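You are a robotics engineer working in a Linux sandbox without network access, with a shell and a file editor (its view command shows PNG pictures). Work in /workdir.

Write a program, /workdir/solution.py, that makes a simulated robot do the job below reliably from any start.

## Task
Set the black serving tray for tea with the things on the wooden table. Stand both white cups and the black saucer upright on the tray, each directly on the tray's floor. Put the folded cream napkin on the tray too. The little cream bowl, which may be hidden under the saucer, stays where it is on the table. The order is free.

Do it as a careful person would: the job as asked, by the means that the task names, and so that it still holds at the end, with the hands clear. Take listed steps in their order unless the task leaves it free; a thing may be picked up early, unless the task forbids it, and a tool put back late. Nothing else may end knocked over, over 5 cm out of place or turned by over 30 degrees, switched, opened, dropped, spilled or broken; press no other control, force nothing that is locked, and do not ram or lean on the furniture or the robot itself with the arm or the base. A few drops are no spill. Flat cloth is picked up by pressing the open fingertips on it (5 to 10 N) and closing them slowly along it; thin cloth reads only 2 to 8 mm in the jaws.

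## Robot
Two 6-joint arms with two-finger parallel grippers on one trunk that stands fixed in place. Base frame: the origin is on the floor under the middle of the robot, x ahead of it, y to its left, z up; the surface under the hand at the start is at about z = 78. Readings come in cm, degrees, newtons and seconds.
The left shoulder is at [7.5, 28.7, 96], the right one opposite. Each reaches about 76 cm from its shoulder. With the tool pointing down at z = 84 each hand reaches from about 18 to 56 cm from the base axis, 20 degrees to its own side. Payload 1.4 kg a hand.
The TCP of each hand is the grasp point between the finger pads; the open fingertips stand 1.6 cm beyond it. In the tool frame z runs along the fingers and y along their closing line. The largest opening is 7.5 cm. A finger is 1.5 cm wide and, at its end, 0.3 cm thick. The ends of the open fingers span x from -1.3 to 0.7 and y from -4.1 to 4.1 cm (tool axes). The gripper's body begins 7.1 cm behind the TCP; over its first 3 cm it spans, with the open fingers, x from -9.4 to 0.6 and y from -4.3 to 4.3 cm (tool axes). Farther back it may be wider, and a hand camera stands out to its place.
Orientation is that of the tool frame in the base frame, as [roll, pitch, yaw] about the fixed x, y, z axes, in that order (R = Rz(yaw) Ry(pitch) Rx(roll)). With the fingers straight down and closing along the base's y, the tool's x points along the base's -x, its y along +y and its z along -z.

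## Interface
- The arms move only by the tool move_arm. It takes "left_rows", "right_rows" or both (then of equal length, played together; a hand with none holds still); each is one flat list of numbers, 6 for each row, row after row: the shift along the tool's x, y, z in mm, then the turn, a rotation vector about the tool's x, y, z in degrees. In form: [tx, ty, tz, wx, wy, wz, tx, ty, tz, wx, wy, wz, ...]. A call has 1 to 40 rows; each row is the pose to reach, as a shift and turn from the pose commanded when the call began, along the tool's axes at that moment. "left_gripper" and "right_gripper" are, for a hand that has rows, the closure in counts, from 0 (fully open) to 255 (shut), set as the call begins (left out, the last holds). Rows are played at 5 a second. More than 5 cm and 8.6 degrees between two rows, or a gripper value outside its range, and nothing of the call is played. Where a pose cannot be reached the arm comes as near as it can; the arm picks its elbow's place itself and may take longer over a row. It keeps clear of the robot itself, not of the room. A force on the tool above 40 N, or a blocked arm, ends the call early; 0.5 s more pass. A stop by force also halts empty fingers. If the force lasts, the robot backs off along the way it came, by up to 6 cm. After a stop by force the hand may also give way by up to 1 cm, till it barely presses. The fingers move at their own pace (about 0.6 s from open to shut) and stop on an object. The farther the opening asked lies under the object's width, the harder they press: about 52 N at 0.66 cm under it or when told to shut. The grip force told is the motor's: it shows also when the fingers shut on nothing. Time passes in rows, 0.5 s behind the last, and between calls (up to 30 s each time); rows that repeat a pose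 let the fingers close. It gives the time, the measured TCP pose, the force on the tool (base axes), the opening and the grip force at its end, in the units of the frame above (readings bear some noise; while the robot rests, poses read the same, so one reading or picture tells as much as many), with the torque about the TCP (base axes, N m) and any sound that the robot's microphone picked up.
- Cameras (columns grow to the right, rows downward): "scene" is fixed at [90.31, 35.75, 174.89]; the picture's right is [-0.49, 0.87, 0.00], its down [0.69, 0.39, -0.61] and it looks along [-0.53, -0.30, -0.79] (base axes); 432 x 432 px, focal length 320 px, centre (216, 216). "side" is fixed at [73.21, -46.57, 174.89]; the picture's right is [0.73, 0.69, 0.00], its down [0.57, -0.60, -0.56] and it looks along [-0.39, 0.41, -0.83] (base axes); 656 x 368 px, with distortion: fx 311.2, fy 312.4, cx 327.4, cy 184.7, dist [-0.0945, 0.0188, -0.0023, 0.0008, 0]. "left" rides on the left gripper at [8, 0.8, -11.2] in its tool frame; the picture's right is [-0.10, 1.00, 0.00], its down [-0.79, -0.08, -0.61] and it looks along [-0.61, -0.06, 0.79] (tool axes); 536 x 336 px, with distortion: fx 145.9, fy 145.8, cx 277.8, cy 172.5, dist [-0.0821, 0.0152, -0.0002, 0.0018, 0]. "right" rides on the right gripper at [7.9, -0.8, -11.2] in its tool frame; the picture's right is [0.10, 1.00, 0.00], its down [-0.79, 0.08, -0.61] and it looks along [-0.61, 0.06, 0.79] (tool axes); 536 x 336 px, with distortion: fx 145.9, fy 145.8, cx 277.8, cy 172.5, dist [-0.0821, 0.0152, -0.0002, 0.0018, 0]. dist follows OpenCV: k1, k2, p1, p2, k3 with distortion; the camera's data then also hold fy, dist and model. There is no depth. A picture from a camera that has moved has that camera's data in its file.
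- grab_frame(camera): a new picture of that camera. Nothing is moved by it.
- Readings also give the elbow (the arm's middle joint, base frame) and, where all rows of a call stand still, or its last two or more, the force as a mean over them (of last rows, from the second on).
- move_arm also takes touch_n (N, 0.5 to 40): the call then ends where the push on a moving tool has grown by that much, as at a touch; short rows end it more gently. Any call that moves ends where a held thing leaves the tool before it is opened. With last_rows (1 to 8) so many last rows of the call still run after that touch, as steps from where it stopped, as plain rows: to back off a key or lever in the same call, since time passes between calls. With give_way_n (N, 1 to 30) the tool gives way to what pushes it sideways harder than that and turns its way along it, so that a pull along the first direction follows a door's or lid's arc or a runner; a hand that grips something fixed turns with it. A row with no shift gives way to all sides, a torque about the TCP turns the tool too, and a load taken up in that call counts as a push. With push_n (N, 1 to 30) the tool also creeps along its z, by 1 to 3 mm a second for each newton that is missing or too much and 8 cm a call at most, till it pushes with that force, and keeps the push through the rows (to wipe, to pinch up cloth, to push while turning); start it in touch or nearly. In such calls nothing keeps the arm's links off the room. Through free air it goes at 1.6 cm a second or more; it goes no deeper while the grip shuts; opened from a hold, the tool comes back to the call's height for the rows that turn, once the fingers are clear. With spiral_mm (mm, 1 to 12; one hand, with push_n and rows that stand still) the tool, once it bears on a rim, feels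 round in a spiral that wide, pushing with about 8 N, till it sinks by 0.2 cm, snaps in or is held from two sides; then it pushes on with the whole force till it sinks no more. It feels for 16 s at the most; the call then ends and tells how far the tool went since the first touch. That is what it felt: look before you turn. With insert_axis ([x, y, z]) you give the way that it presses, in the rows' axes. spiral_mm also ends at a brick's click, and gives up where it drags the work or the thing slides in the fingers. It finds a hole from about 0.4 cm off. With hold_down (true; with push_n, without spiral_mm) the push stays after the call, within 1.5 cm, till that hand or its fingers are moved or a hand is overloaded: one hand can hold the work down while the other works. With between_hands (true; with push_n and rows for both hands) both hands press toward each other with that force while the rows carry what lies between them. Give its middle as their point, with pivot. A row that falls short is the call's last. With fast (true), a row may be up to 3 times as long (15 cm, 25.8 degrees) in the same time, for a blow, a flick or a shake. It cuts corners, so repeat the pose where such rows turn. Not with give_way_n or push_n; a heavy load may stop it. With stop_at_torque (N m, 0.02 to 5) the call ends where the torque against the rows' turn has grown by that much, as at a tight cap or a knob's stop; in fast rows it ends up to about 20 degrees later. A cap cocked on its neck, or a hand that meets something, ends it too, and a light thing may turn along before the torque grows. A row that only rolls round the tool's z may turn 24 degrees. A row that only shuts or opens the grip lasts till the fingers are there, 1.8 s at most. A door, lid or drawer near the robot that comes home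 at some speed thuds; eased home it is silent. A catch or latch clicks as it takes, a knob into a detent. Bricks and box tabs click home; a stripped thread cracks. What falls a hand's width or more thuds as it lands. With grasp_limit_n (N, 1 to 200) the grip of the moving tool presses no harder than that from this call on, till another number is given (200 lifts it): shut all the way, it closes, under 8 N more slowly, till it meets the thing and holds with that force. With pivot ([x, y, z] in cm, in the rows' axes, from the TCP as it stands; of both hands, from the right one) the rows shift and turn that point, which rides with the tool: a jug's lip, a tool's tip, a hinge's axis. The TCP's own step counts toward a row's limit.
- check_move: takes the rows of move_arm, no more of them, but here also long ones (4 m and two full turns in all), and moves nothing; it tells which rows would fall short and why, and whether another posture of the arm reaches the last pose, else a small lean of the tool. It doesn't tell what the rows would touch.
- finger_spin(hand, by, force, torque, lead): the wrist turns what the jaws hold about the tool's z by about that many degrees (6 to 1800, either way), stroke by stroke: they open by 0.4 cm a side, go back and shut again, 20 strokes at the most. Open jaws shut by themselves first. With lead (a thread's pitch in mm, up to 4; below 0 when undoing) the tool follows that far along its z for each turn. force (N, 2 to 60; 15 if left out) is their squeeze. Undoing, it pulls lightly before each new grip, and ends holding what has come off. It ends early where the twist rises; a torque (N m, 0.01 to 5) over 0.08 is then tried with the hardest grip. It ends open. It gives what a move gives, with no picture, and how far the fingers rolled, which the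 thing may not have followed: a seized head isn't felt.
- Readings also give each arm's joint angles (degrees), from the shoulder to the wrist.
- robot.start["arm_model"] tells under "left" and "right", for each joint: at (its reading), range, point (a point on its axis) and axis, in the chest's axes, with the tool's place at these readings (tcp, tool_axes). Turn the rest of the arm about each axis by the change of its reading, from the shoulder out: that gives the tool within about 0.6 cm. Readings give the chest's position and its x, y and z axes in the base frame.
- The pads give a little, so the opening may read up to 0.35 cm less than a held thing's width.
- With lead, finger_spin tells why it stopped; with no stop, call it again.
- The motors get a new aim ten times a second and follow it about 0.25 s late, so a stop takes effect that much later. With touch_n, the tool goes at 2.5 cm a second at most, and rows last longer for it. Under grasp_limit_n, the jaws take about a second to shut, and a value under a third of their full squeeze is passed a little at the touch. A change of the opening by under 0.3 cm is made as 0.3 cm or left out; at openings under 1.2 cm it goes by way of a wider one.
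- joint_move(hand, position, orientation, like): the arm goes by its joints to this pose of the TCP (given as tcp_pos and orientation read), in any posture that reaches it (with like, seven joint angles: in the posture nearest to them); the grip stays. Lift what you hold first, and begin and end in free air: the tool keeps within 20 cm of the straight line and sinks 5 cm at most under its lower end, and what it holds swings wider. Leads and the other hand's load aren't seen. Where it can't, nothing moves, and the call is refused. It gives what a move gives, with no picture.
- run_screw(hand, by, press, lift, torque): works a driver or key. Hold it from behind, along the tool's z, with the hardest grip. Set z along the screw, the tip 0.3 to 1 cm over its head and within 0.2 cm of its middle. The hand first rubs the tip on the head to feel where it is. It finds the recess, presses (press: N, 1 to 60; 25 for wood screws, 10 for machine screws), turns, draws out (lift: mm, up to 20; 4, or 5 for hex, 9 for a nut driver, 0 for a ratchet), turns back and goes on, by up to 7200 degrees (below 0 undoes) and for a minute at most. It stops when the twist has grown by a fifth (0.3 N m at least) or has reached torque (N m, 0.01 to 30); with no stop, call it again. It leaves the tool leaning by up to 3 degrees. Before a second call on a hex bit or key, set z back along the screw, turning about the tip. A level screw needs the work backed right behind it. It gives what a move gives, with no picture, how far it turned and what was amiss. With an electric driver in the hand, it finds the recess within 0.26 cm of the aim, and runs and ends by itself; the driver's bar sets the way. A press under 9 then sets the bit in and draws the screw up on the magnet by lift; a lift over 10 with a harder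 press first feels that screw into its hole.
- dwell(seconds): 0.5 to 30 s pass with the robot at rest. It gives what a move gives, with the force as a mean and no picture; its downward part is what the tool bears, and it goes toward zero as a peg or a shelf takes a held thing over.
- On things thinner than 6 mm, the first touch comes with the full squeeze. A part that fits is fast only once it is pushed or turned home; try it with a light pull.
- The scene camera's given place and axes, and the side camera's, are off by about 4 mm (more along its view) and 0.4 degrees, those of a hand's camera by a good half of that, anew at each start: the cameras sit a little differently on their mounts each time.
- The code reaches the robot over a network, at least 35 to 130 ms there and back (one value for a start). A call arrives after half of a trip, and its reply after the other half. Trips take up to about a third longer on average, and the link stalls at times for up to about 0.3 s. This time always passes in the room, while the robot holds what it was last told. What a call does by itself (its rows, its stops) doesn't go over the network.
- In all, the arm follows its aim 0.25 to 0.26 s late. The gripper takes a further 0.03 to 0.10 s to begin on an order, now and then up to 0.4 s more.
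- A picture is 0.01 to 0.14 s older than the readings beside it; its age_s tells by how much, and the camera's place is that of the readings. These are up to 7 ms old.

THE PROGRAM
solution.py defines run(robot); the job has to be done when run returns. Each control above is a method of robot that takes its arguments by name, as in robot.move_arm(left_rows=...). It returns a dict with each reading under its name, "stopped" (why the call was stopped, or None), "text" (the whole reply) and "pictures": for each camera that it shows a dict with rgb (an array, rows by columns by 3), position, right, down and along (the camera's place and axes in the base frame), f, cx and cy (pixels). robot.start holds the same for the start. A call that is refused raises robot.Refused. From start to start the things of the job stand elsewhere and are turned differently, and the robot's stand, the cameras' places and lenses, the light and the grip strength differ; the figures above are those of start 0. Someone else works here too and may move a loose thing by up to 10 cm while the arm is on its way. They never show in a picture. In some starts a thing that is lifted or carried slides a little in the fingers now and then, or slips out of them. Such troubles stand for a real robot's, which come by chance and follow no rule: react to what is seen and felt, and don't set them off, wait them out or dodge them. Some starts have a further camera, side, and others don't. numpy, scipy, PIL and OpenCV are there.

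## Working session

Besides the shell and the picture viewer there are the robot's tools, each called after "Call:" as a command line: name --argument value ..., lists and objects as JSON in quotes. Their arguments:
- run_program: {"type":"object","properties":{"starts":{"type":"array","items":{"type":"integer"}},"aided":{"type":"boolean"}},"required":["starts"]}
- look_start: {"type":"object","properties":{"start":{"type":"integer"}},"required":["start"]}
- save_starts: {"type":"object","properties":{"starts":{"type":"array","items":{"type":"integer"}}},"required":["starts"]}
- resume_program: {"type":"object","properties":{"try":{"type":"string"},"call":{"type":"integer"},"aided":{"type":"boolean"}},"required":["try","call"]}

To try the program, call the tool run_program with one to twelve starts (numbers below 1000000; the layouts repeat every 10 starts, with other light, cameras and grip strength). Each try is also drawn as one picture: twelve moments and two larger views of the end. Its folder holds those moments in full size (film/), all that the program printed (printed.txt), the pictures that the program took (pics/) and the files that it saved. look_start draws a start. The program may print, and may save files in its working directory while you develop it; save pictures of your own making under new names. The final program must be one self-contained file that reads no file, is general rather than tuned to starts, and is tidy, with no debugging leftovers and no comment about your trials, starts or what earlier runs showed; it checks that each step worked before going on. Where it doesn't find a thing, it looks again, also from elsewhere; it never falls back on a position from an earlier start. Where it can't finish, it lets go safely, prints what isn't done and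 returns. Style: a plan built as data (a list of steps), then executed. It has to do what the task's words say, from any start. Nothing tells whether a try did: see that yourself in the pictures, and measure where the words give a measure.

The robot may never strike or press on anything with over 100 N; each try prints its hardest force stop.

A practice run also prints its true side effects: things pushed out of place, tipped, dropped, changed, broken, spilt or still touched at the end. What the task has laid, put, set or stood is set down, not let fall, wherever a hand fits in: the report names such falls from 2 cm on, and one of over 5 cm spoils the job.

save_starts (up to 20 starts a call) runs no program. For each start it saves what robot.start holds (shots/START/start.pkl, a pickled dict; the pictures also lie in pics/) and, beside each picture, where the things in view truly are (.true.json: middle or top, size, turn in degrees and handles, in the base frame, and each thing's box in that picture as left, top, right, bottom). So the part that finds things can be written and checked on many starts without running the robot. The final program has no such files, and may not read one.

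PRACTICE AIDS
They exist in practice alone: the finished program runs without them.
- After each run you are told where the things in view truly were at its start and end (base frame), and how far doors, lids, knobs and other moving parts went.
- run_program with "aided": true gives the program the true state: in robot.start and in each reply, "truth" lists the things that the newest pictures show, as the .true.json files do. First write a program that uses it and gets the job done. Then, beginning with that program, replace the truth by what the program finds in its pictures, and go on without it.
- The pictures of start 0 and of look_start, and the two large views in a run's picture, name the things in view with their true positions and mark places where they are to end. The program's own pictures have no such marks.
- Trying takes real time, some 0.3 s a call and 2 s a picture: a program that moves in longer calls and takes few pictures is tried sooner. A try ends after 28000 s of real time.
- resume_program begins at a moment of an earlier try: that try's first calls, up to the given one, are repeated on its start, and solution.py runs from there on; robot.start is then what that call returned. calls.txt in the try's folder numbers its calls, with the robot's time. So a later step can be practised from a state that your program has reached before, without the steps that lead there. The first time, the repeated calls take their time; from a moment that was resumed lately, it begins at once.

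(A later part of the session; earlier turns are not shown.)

View /workdir/pics/m1.png

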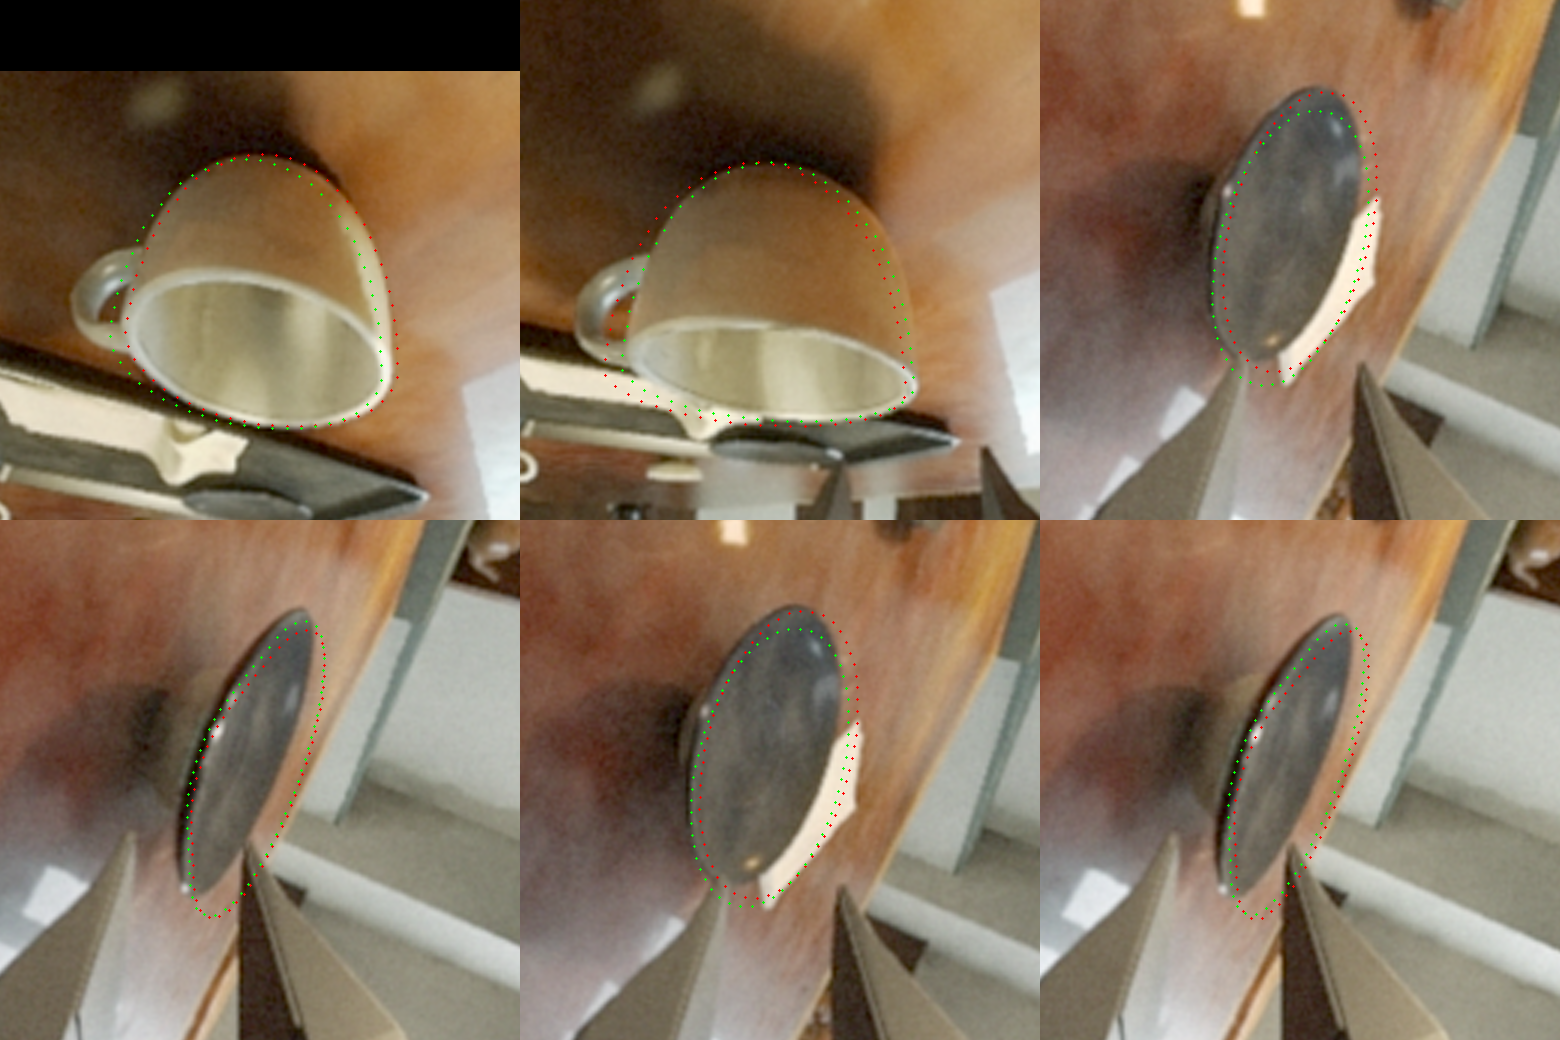

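```bash
cd /workdir; wc -l src/*.py; cat src/a_geom.py src/c_see.py
```

```text
  129 src/a_geom.py
   80 src/b_kin.py
  430 src/c_see.py
  289 src/d_plan.py
  135 src/e_arm.py
  355 src/f_job.py
   75 src/z_debug.py
 1493 total
"""Sets the serving tray for tea: saucer, napkin and both cups.

Lengths are in cm, angles in degrees, forces in N; places are in the base frame.
"""
from contextlib import suppress
from copy import copy
from dataclasses import dataclass, field, replace
from itertools import product

import cv2
import numpy as np
from scipy.ndimage import map_coordinates
from scipy.spatial.transform import Rotation
from scipy.special import logsumexp

UP = np.array([0.0, 0.0, 1.0])
UPRIGHT = np.eye(3)
TABLE_Z = 78.0
FLOOR_Z = TABLE_Z + 0.3              # the tray's floor


class Trouble(Exception):
    """A step did not go as planned."""


class NoWay(Trouble):
    """A step can't be planned as things stand; another one may clear the way."""


# ---------------------------------------------------------------- geometry

def heading(angle):
    """Level unit vectors at these angles from the base's x."""
    a = np.radians(angle)
    return np.stack([np.cos(a), np.sin(a), np.zeros_like(a)], -1)


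def turn(axis, angle):
    """Rotation matrices about the axis "x", "y" or "z"."""
    a = np.radians(angle)
    vectors = np.multiply.outer(a, np.eye(3)["xyz".index(axis)])
    return Rotation.from_rotvec(vectors.reshape(-1, 3)).as_matrix().reshape(np.shape(a) + (3, 3))


def tool_frame(head, tilt=0.0, roll=0.0):
    """Fingers pointing down, leant by tilt toward head, then rolled about themselves."""
    return turn("z", head) @ turn("y", -np.asarray(tilt)) @ np.diag([-1.0, 1.0, -1.0]) @ turn("z", roll)


def wrap(angle, period=360.0):
    return (angle + period / 2) % period - period / 2


def length(v):
    return np.linalg.norm(v, axis=-1)


def grid(*axes):
    """All combinations of the given values, one to a row."""
    return np.stack(np.meshgrid(*axes, indexing="ij"), -1).reshape(-1, len(axes)).astype(float)


def climb(score, start, spread, rounds=12, batch=240):
    """Maximises a batched score near start by the cross-entropy method."""
    rng = np.random.default_rng(0)
    best = mean = np.array(start, float)
    root = np.diag(np.array(spread, float))
    for _ in range(rounds):
        tries = mean + rng.standard_normal((batch, len(mean))) @ root
        tries[0] = best
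        values = score(tries)
        order = np.argsort(-values)[:batch // 8]
        best, value = tries[order[0]], values[order[0]]
        steps = tries[order] - mean
        root = np.linalg.cholesky(0.7 * steps.T @ steps / len(steps) + 0.3 * root.T @ root
                                  + 1e-9 * np.eye(len(mean))).T
        mean = tries[order].mean(0)
    return best, value


def box_depth(points, half):
    """How deep points (in a box's own axes) lie inside it; below 0 outside."""
    over = np.abs(points[..., :2]) - half
    return -length(np.maximum(over, 0)) - np.minimum(over.max(-1), 0)


def lathe(profile, count=36):
    """Points on the surface made by spinning (radius, height) pairs about z."""
    ring = heading(np.arange(count) * 360 / count)
    return np.concatenate([r * ring + z * UP for r, z in profile])


def mirrored(corners):
    """A quarter's corners, mirrored into all four quarters."""
    return np.concatenate([np.array(corners, float) * (sx, sy, 1) for sx in (1, -1) for sy in (1, -1)])


# ---------------------------------------------------------------- the things

PROFILES = {                         # outer (radius, height), from foot to rim
    "cup": [(2.2, 0.0), (2.9, 0.8), (3.65, 2.0), (4.2, 3.5), (4.5, 5.0), (4.62, 6.6)],
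    "saucer": [(4.2, 0.0), (7.5, 2.1), (7.5, 2.3)],
    "bowl": [(2.5, 0.0), (3.7, 1.5), (4.25, 3.0)],
}
RADIUS = {kind: profile[-1][0] for kind, profile in PROFILES.items()}
HEIGHT = {kind: profile[-1][1] for kind, profile in PROFILES.items()}
HANDLE = np.array([[5.6, 0, 5.6], [6.4, 0, 5.5], [7.0, 0, 4.9], [7.0, 0, 4.0], [6.3, 0, 3.1]])
TRAY_FLOOR = np.array([16.8, 13.3])  # half sizes
TRAY_OUTER = np.array([21.6, 15.15])
TRAY_HEIGHT = 2.3
NAPKIN = np.array([9.8, 5.4])
SHAPES = {kind: lathe(profile) for kind, profile in PROFILES.items()}
SHAPES["tray"] = mirrored([(21.6, 9.3, 2.1), (18.2, 14.4, 2.2), (17.0, 15.15, 2.2), (17.6, 14.2, 0)])
SHAPES["napkin"] = mirrored([(*NAPKIN, 0.3)])


@dataclass
class Thing:
    kind: str
    foot: np.ndarray                 # the middle of its underside
    yaw: float = 0.0                 # long axis of tray or napkin, handle of a cup
    half: np.ndarray = field(default_factory=NAPKIN.copy)   # the napkin's half sizes as it lies
    lean: np.ndarray = field(default_factory=UPRIGHT.copy)  # of a dish, as a hand's camera saw it

    def to_base(self, points):
        return points @ turn("z", self.yaw).T + self.foot

    def to_own(self, points):
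        return (points - self.foot) @ turn("z", self.yaw)


# ---------------------------------------------------------------- seeing

SEARCH_CELL = 0.5
SEARCH_X = np.arange(8.0, 100.0, SEARCH_CELL)
SEARCH_Y = np.arange(-72.0, 72.0, SEARCH_CELL)
TABLE_X, TABLE_Y = (18.0, 92.0), (-62.0, 60.0)       # where things are looked for
PALE = ("cup", "napkin", "bowl")


def level_off(step):
    return step / (np.abs(step) + 0.6)


class View:
    """A picture with its camera, and maps of how pale and how wooden each pixel looks."""

    def __init__(self, picture, in_the_way=(), trust=1.0):
        self.trust = trust
        self.place = np.array(picture["position"], float)
        axes = np.array([picture["right"], picture["down"], picture["along"]], float).T
        self.axes = Rotation.from_matrix(axes).as_matrix()
        self.focal = np.array([picture["f"], picture.get("fy", picture["f"])], float)
        self.centre = np.array([picture["cx"], picture["cy"]], float) - 0.5
        self.lens = np.array(picture.get("dist", np.zeros(5)), float)
        self.rgb = np.asarray(picture["rgb"])[..., :3]
        soft = cv2.GaussianBlur(self.rgb.astype(np.float32), (0, 0), 0.7)
        self.wood = (soft[..., 0] - soft[..., 1]) / (soft.sum(2) + 20) / 0.1
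        self.pale = np.log(soft[..., 2] + 15) / 0.5
        self.light = np.log(soft.mean(2) + 10) / 0.3
        self.red = np.log(soft[..., 0] + 10) / 0.15
        self.blue = (soft @ (1, -3, 2)) / (soft.sum(2) + 20) / 0.06
        self.open = np.ones(self.wood.shape, np.float32)     # 0 where the robot is in the way
        for cloud in in_the_way:
            self.cover(cloud)

    def cover(self, cloud):
        """Marks what lies behind a convex cloud as out of sight."""
        cloud = cloud[(cloud - self.place) @ self.axes[:, 2] > 1]
        if len(cloud) > 2:
            hull = cv2.convexHull(np.round(self.project(cloud)).astype(np.int32))
            cv2.fillConvexPoly(self.open, hull, 0)
            cv2.polylines(self.open, [hull], True, 0, 3)

    def without(self, cloud):
        view = copy(self)
        view.open = self.open.copy()
        view.cover(cloud)
        return view

    def project(self, points):
        q = (points - self.place) @ self.axes
        depth = np.maximum(q[..., 2], 1e-3)
        x, y = q[..., 0] / depth, q[..., 1] / depth
        r2 = np.minimum(x * x + y * y, 9.0)
        k1, k2, p1, p2, k3 = self.lens
        gain = 1 + r2 * (k1 + r2 * (k2 + r2 * k3))
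        bent = np.stack([x * gain + 2 * p1 * x * y + p2 * (r2 + 2 * x * x),
                         y * gain + 2 * p2 * x * y + p1 * (r2 + 2 * y * y)], -1)
        return np.clip(bent * self.focal + self.centre, -3000, 3000)

    def rays(self, pixels):
        matrix = np.array([[self.focal[0], 0, self.centre[0]], [0, self.focal[1], self.centre[1]], [0, 0, 1]])
        flat = cv2.undistortPointsIter(np.asarray(pixels, float).reshape(-1, 1, 2), matrix, self.lens,
                                       None, None, (3, 40, 1e-6)).reshape(-1, 2)
        rays = np.c_[flat, np.ones(len(flat))] @ self.axes.T
        return rays / length(rays)[:, None]

    @staticmethod
    def read(image, pixels):
        return map_coordinates(image, [pixels[..., 1], pixels[..., 0]], order=1, cval=0.0)

    def from_above(self, image, z):
        """The image as it would look from straight above, for things at height z."""
        x, y = np.meshgrid(SEARCH_X, SEARCH_Y, indexing="ij")
        pixels = self.project(np.stack([x, y, np.full_like(x, z)], -1)).astype(np.float32)
        return cv2.remap(image, pixels[..., 0], pixels[..., 1], cv2.INTER_LINEAR)

    def silhouette(self, cloud, count):
        """Points along the outline of a convex cloud, and the outward normals in the picture."""
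        pixels = self.project(cloud)
        hull = cv2.convexHull(pixels.astype(np.float32), returnPoints=False)[:, 0]
        hull = np.r_[hull, hull[0]]
        run = np.r_[0, np.cumsum(length(np.diff(pixels[hull], axis=0)))]

        def at(share):
            return np.stack([np.interp(share * run[-1], run, cloud[hull, k], period=run[-1]) for k in range(3)], -1)

        share = (np.arange(count) + 0.5) / count
        along = self.project(at(share + 0.3 / count)) - self.project(at(share - 0.3 / count))
        normals = along[:, ::-1] * (1, -1) / (length(along)[:, None] + 1e-9)
        points = at(share)
        return points, normals * np.sign(((self.project(points) - pixels.mean(0)) * normals).sum())

    def contrast(self, kind, points, normals, reach):
        """How like an edge of that kind of thing each point looks (-1..1), and whether it is in sight."""
        pixels = self.project(points)
        inner, outer = pixels - reach * normals, pixels + reach * normals

        def rise(image, far=1):
            return self.read(image, pixels + far * reach * normals) - self.read(image, pixels - far * reach * normals)

        def line(way):
            a, b, c = (2.5 * self.read(self.light, pixels + k * reach * way) for k in (-1, 0, 1))
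            return 0.7 * level_off(np.hypot(a - c, 2 * b - a - c)) + 0.2 * level_off(2 * np.maximum(2 * b - a - c, 0))

        if kind in PALE:
            value = level_off(-rise(self.pale))
        elif kind == "glossy":       # black glaze, seen at a slant, may mirror the windows
            red = rise(self.red)
            value = 0.45 * level_off(1.5 * rise(self.wood)) + 0.7 * level_off(np.maximum(red, -0.8 * red) / 2)
        elif kind == "faint":        # black on black: a thin line, a little bluer inside, and no mere shadow
            value = (line(normals) - line(normals[:, ::-1] * (1, -1))
                     - 0.3 * level_off(rise(self.blue, 2)) - 0.15 * level_off(2.5 * rise(self.light)))
        else:
            value = level_off(1.5 * rise(self.wood))
        seen = np.minimum(self.read(self.open, inner), self.read(self.open, outer)) > 0.99
        return seen * value, seen


@dataclass
class Sighting:
    thing: Thing
    quality: float                   # mean contrast along the part of the outline in sight
    seen: float                      # that part's share
    fits: list = None                # the single views' sightings behind a merged one


def fit_outline(view, guess):
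    """Shifts, sizes and turns a thing on its level until its outline lies on the picture's edges."""
    kind, thing, size = guess.kind, guess, np.ones(3)
    spread = np.array([1.2, 1.2] + {"tray": [0.015, 2.0], "napkin": [0.05, 4.0, 0.05]}.get(kind, [0.025]))
    cloud = SHAPES[kind] * np.r_[guess.half / NAPKIN, 1]

    def unpack(x):
        x = np.pad(x, ((0, 0), (0, 5 - x.shape[1])))
        none = np.zeros(len(x))
        return np.c_[x[:, :2], none], np.exp(np.c_[x[:, 2] + x[:, 4], x[:, 2] - x[:, 4], none]), x[:, 3]

    for reach, share in ((2.5, 1.0), (1.4, 0.3)):
        points, normals = view.silhouette(thing.to_base(cloud * size), 96 if kind == "tray" else 56)
        own = thing.to_own(points)

        def edges(x):
            shift, stretch, yaw = unpack(x)
            moved = (own * stretch[:, None]) @ turn("z", thing.yaw + yaw).transpose(0, 2, 1)
            return view.contrast(kind, moved + (thing.foot + shift)[:, None], normals, reach)

        best = climb(lambda x: edges(x)[0].mean(1) - 0.003 * length(x / spread) ** 2,
                     np.zeros(len(spread)), share * spread, rounds=6, batch=200)[0]
        values, seen = edges(best[None])
        shift, stretch, yaw = (part[0] for part in unpack(best[None]))
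        thing, size = replace(thing, foot=thing.foot + shift, yaw=thing.yaw + yaw), size * stretch
    if kind == "napkin":
        thing.half = guess.half * size[:2]
    return Sighting(thing, values.sum() / max(seen.sum(), 1), seen.mean())


def candidates(views, kind, z, count):
    """The likeliest places of a thing with its foot at z: alike inside, unlike just outside."""
    size = {"tray": 30, "napkin": 14, "saucer": 11, "bowl": 8}[kind]
    span = np.arange(-size, size + 0.01, SEARCH_CELL)
    cells = grid(span, span, [0]).reshape(len(span), len(span), 3)
    level = z + (0.3 if kind == "napkin" else 2.1)
    looks = sight = 0
    for view in views:
        plain = np.clip((1.5 - view.wood) / 0.8, 0, 1)
        white = np.clip((view.pale - np.percentile(view.pale, 99) + 2.0) / 1.2, 0, 1)
        image = {"tray": plain, "saucer": plain * (1 - white)}.get(kind, plain * white)
        looks = looks + view.from_above((image * view.open).astype(np.float32), level)
        sight = sight + view.from_above(view.open, level)
    looks = np.where(sight > 0.5, looks / np.maximum(sight, 0.5), 0.4).astype(np.float32)
    yaws = {"tray": np.arange(0, 180, 5), "napkin": np.arange(0, 180, 10)}.get(kind, [0])
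    scores = []
    for yaw in yaws:
        own = cells @ turn("z", yaw)
        if kind == "tray":
            depth = box_depth(own, TRAY_OUTER - (0.8, 0))
        elif kind == "napkin":
            depth = box_depth(own, NAPKIN)
        else:
            depth = RADIUS[kind] - length(own)
        inside, around = (depth > 0.3) & (depth < 5), (depth < -0.5) & (depth > -2.8)
        scores.append(cv2.filter2D(looks, -1, (inside / inside.sum() - around / around.sum()).astype(np.float32)))
    best, which = np.max(scores, 0), np.argmax(scores, 0)
    x, y = np.meshgrid(SEARCH_X, SEARCH_Y, indexing="ij")
    best[(x < TABLE_X[0]) | (x > TABLE_X[1]) | (y < TABLE_Y[0]) | (y > TABLE_Y[1])] = -1
    found = []
    for _ in range(count):
        i = np.unravel_index(best.argmax(), best.shape)
        if best[i] > 0.15:
            found.append(Thing(kind, np.array([x[i], y[i], z]), float(yaws[which[i]])))
        best[np.hypot(x - x[i], y - y[i]) < 7] = -1
    return found


def handle_direction(views, cups):
    """The direction of a cup's handle; cups holds the cup as it lies in each view."""
    angles = np.arange(0, 360, 5)
    total = np.zeros(len(angles))
    for view, cup in zip(views, cups):
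        body = np.zeros(view.wood.shape, np.float32)
        outline = view.project(view.silhouette(SHAPES["cup"] * (1.1, 1.1, 1.02) + cup.foot, 40)[0])
        cv2.fillConvexPoly(body, np.round(outline).astype(np.int32), 1)
        pixels = view.project(HANDLE @ turn("z", angles).transpose(0, 2, 1) + cup.foot)
        shown = view.read(view.open * (1 - body), pixels) > 0.5
        pale = view.read(view.pale, pixels)
        sides = [np.where(np.roll(shown, k, 0), np.roll(pale, k, 0), -np.inf) for k in (4, -4)]
        beside = np.where(np.isfinite(np.maximum(*sides)), np.maximum(*sides), pale)
        total += np.where(shown, np.clip(pale - beside, -0.5, 1.5) - 0.2, 0).mean(1)
    return float(angles[(total + 0.5 * (np.roll(total, 1) + np.roll(total, -1))).argmax()])


def fit_dish(view, guess, span, freedom=1.0):
    """A cup's or saucer's place as a hand camera sees it; freedom is the play given to height and lean."""
    kind, rim = guess.kind, HEIGHT[guess.kind] * UP
    look = "glossy" if kind == "saucer" else kind
    ring = heading(np.arange(0, 360, 9))
    x = np.zeros(5)

    def lean(x):
        return Rotation.from_rotvec(np.radians(np.c_[x[:, 3:], np.zeros(len(x))])).as_matrix() @ guess.lean

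    def placed(points, x):
        return (points - rim) @ lean(x).transpose(0, 2, 1) + (guess.foot + guess.lean @ rim + x[:, :3])[:, None]

    for stage, reach in enumerate((3.5, 2.2, 1.4, 1.0)):
        cloud = placed(SHAPES[kind], x[None])[0]
        points, normals = view.silhouette(cloud, 72)
        own = (points - placed(rim[None], x[None])[0]) @ lean(x[None])[0] + rim

        def score(tries):
            values, seen = view.contrast(look, placed(own, tries), normals, reach)
            total = values.sum(1) / np.maximum(seen.sum(1), 40)
            if kind == "cup" and stage:
                on, within, below = (view.project(placed(r * ring + rim - z * UP, tries))
                                     for r, z in ((4.42, 0), (3.8, 0), (5.0, 0)))
                ridge = view.read(view.light, on) - (view.read(view.light, within) + view.read(view.light, below)) / 2
                total = total + 0.4 * (view.read(view.open, on) * ridge / (np.abs(ridge) + 1)).mean(1)
            return total - 0.006 * length(tries[:, 2:] / (1.0, 4.0, 4.0) / freedom) ** 2

        if stage == 0:
            steps = np.arange(-span, span + 0.01, 0.35)
            tries = grid(steps, steps, freedom * np.linspace(-1.2, 1.2, 5), [0], [0])
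            x = tries[score(tries).argmax()]
        x = climb(score, x, np.r_[0.6, 0.6, freedom * np.array([0.5, 3, 3])] / (1 + 0.7 * stage), rounds=10)[0]
    values, seen = view.contrast(look, placed(own, x[None]), normals, 1.5)
    found = replace(guess, foot=placed(np.zeros((1, 3)), x[None])[0, 0], lean=lean(x[None])[0])
    return Sighting(found, values.sum() / max(seen.sum(), 1), seen.mean())


def plumb_error(view):
    """The turn that takes a hand camera's read axes to its true ones, from the room's upright edges.

    Returns None where too few edges agree."""
    grey = cv2.cvtColor(np.ascontiguousarray(view.rgb), cv2.COLOR_RGB2GRAY) / 255.0
    lines = cv2.createLineSegmentDetector().detect((255 * grey ** 0.6).astype(np.uint8))[0]
    if lines is None:
        return None
    ends = lines.reshape(-1, 2, 2).astype(float)
    size = length(ends[:, 0] - ends[:, 1])
    rays = view.rays(ends).reshape(-1, 2, 3)
    normals = np.cross(rays[:, 0], rays[:, 1])
    normals /= length(normals)[:, None] + 1e-12
    level = length(rays.mean(1)[:, :2])
    keep = (size > 12) & (level > 0.5) & (np.abs(normals[:, 2]) < 0.22 * level) & (view.read(view.open, ends.mean(1)) > 0.99)
    normals, size, level = normals[keep], size[keep], level[keep]
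    steps = np.radians(np.arange(-8, 8.01, 0.15))
    uprights = grid(steps, steps, [1])
    misfit = np.degrees(uprights @ normals.T / level) / (0.35 + 12 / size)
    best = (np.exp(-0.5 * misfit ** 2) @ size).argmax()
    if (np.abs(misfit[best]) < 2).sum() < 5 or np.abs(uprights[best, :2]).max() >= steps[-1]:
        return None
    return Rotation.from_rotvec([uprights[best, 1], -uprights[best, 0], 0]).as_matrix()


@dataclass
class Scene:
    tray: Thing = None
    offsets: np.ndarray = None       # how far from there each camera sees the tray
    saucer: Thing = None
    napkin: Thing = None
    bowl: Thing = None
    cups: list = field(default_factory=list)

    def solids(self, *but):
        things = [self.tray, self.saucer, self.bowl, *self.cups]
        return [t for t in things if t is not None and not any(t is b for b in but)]

    def depth_on_tray(self, points):
        return box_depth(self.tray.to_own(points), TRAY_FLOOR)

    def resting(self, thing):
        """The thing at the height of what lies under it."""
        return replace(thing, foot=np.r_[thing.foot[:2], FLOOR_Z if self.depth_on_tray(thing.foot) > 0 else TABLE_Z])

    def missing(self):
        return ([kind for kind in ("tray", "saucer", "napkin") if getattr(self, kind) is None]
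                + ["cup"] * (2 - len(self.cups)))


def sight(views, guess, offsets=None):
    """One thing fitted in every view, and the merged result; offsets are the views' own errors."""
    offsets = np.zeros((len(views), 3)) if offsets is None else offsets
    fits = [fit_outline(view, replace(guess, foot=guess.foot + offset)) for view, offset in zip(views, offsets)]
    weights = np.array([view.trust * fit.seen ** 2 * max(fit.quality - 0.3, 0.01) ** 2 + 1e-9
                        for view, fit in zip(views, fits)])
    weights /= weights.sum()

    def mean(values):
        return weights @ np.array(values)

    thing = replace(guess, foot=mean([fit.thing.foot for fit in fits] - offsets),
                    yaw=mean([fit.thing.yaw for fit in fits]), half=mean([fit.thing.half for fit in fits]))
    return Sighting(thing, mean([fit.quality for fit in fits]), mean([fit.seen for fit in fits]), fits)


def best_of(sightings, least):
    good = [s for s in sightings if s.quality >= least and s.seen > 0.4]
    return max(good, key=lambda s: s.quality * s.seen ** 0.3, default=None)


def outline_scores(view, kind, feet, reach):
    """How well a dish's outline shows with its foot at each of these places, which lie close together."""
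    middle = feet.mean(0)
    points, normals = view.silhouette(SHAPES[kind] + middle, 72)
    values, seen = view.contrast("faint" if kind == "saucer" else kind, points - middle + feet[:, None], normals, reach)
    return values.sum(1) / np.maximum(seen.sum(1), 50 if kind == "saucer" else 36)


def held_error(views, offsets, kind, foot):
    """How far from foot the fixed cameras see the dish that a hand holds over the tray."""
    steps = np.arange(-3.9, 4.0, 0.3)
    shifts = grid(steps, steps, [0])
    total, weight = np.zeros(3), 0.03
    for view, offset in zip(views, offsets):
        scores = outline_scores(view, kind, foot + offset + shifts, 1.3) / (0.5 if kind == "saucer" else 1)
        trust = max(scores.max() - 0.42, 0)
        total, weight = total + trust * shifts[scores.argmax()], weight + trust
    return total / weight


def saucer_on_tray(views, scene, former):
    """The saucer if it stands on the tray, where its outline hardly shows; most likely at its former place."""
    feet = scene.tray.to_base(grid(np.arange(-16, 16.1, 0.4), np.arange(-12, 12.1, 0.4), [FLOOR_Z - TABLE_Z]))
    scores = [outline_scores(view, "saucer", feet + offset, 1.2) for view, offset in zip(views, scene.offsets)]
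    score = np.average(scores, axis=0, weights=[view.trust for view in views])
    if former:
        score += 0.08 * np.exp(-length(feet - former.foot) ** 2 / 6)
    return Thing("saucer", feet[score.argmax()]) if score.max() > 0.27 else None


def cup_candidates(view, count):
    """The places on the table where a cup's outline shows best."""
    feet = grid(np.arange(*TABLE_X), np.arange(*TABLE_Y), [TABLE_Z])
    blocks = (feet[:, :2] // 20) @ (1, 100)
    scores = np.zeros(len(feet))
    for block in np.unique(blocks):
        scores[blocks == block] = outline_scores(view, "cup", feet[blocks == block], 2.5)
    found = []
    while len(found) < count and scores.max() > 0.3:
        found.append(Thing("cup", feet[scores.argmax()]))
        scores[length(feet - found[-1].foot) < 5] = 0
    return found


def round_things(views, scene, before):
    """The sightings of cups and of the bowl, best first."""
    guesses = []
    for guess in (before.cups + [cup for view in views for cup in cup_candidates(view, 4)]
                  + candidates(views, "bowl", TABLE_Z, 4)):
        if all(length(guess.foot - other.foot) > 2.5 for other in guesses):
            guesses.append(scene.resting(replace(guess, kind="cup")))
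    found = []
    for guess in guesses:
        cup = best_of([sight(views, guess, scene.offsets)], 0.4)
        found.append(cup and best_of([sight(views, scene.resting(cup.thing), scene.offsets)], 0.48))
        if scene.depth_on_tray(guess.foot) < 0:
            found.append(best_of([sight(views, replace(guess, kind="bowl"), scene.offsets)], 0.68))

    def rank(sighting):              # bowl and cup look alike, but the bowl stays where it is
        thing = sighting.thing
        former = before.bowl is not None and length(thing.foot - before.bowl.foot) < 4
        return sighting.quality * sighting.seen ** 0.3 + (thing.kind == "bowl") * (0.3 if former else -0.03)

    kept = []
    for sighting in sorted(filter(None, found), key=rank, reverse=True):
        if all(length(sighting.thing.foot - other.thing.foot) > 6.5 for other in kept):
            sighting.thing.yaw = handle_direction(views, [fit.thing for fit in sighting.fits])
            kept.append(sighting)
    return kept


def read_scene(views, before):
    """Finds all things in the views, masking each once it is sure; before is the scene as last known."""
    tray = best_of([sight(views, guess) for guess in candidates(views, "tray", TABLE_Z, 2)], 0.42)
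    if tray is None:
        return Scene()
    scene = Scene(tray.thing, np.array([(fit.thing.foot - tray.thing.foot) * (fit.quality > 0.42 and fit.seen > 0.5)
                                        for fit in tray.fits]))

    def mask(cloud):
        for view, offset in zip(views, scene.offsets):
            view.cover(cloud + offset)

    rounds = round_things(views, scene, before)
    scene.bowl = next((s.thing for s in rounds if s.thing.kind == "bowl"), None)
    cups = [s for s in rounds if s.thing.kind == "cup"]
    scene.cups = [s.thing for s in cups if s.quality > 0.62][:2]
    for thing in scene.solids(scene.tray):
        mask(1.1 * SHAPES[thing.kind] + thing.foot)

    guesses = candidates(views, "napkin", TABLE_Z, 2) + ([before.napkin] if before.napkin else [])
    napkin = best_of([sight(views, scene.resting(guess), scene.offsets) for guess in guesses], 0.5)
    if napkin:
        scene.napkin = napkin.thing
        mask(scene.napkin.to_base(mirrored([(*scene.napkin.half + 0.3, 0.5)])))
        cups = [s for s in cups if box_depth(scene.napkin.to_own(s.thing.foot), scene.napkin.half) < 1.0]
    scene.cups = (scene.cups + [s.thing for s in cups if s.quality <= 0.62])[:2]

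    z = TABLE_Z + (HEIGHT["bowl"] if scene.bowl is None else 0)
    saucers = [sight(views, guess, scene.offsets) for guess in candidates(views, "saucer", z, 4)]
    saucer = best_of([s for s in saucers if box_depth(scene.tray.to_own(s.thing.foot), TRAY_OUTER) < 1], 0.58)
    if saucer:
        scene.saucer = saucer.thing
        scene.bowl = scene.bowl or Thing("bowl", np.r_[saucer.thing.foot[:2], TABLE_Z])
    else:
        scene.saucer = saucer_on_tray(views, scene, before.saucer)
    return scene
```

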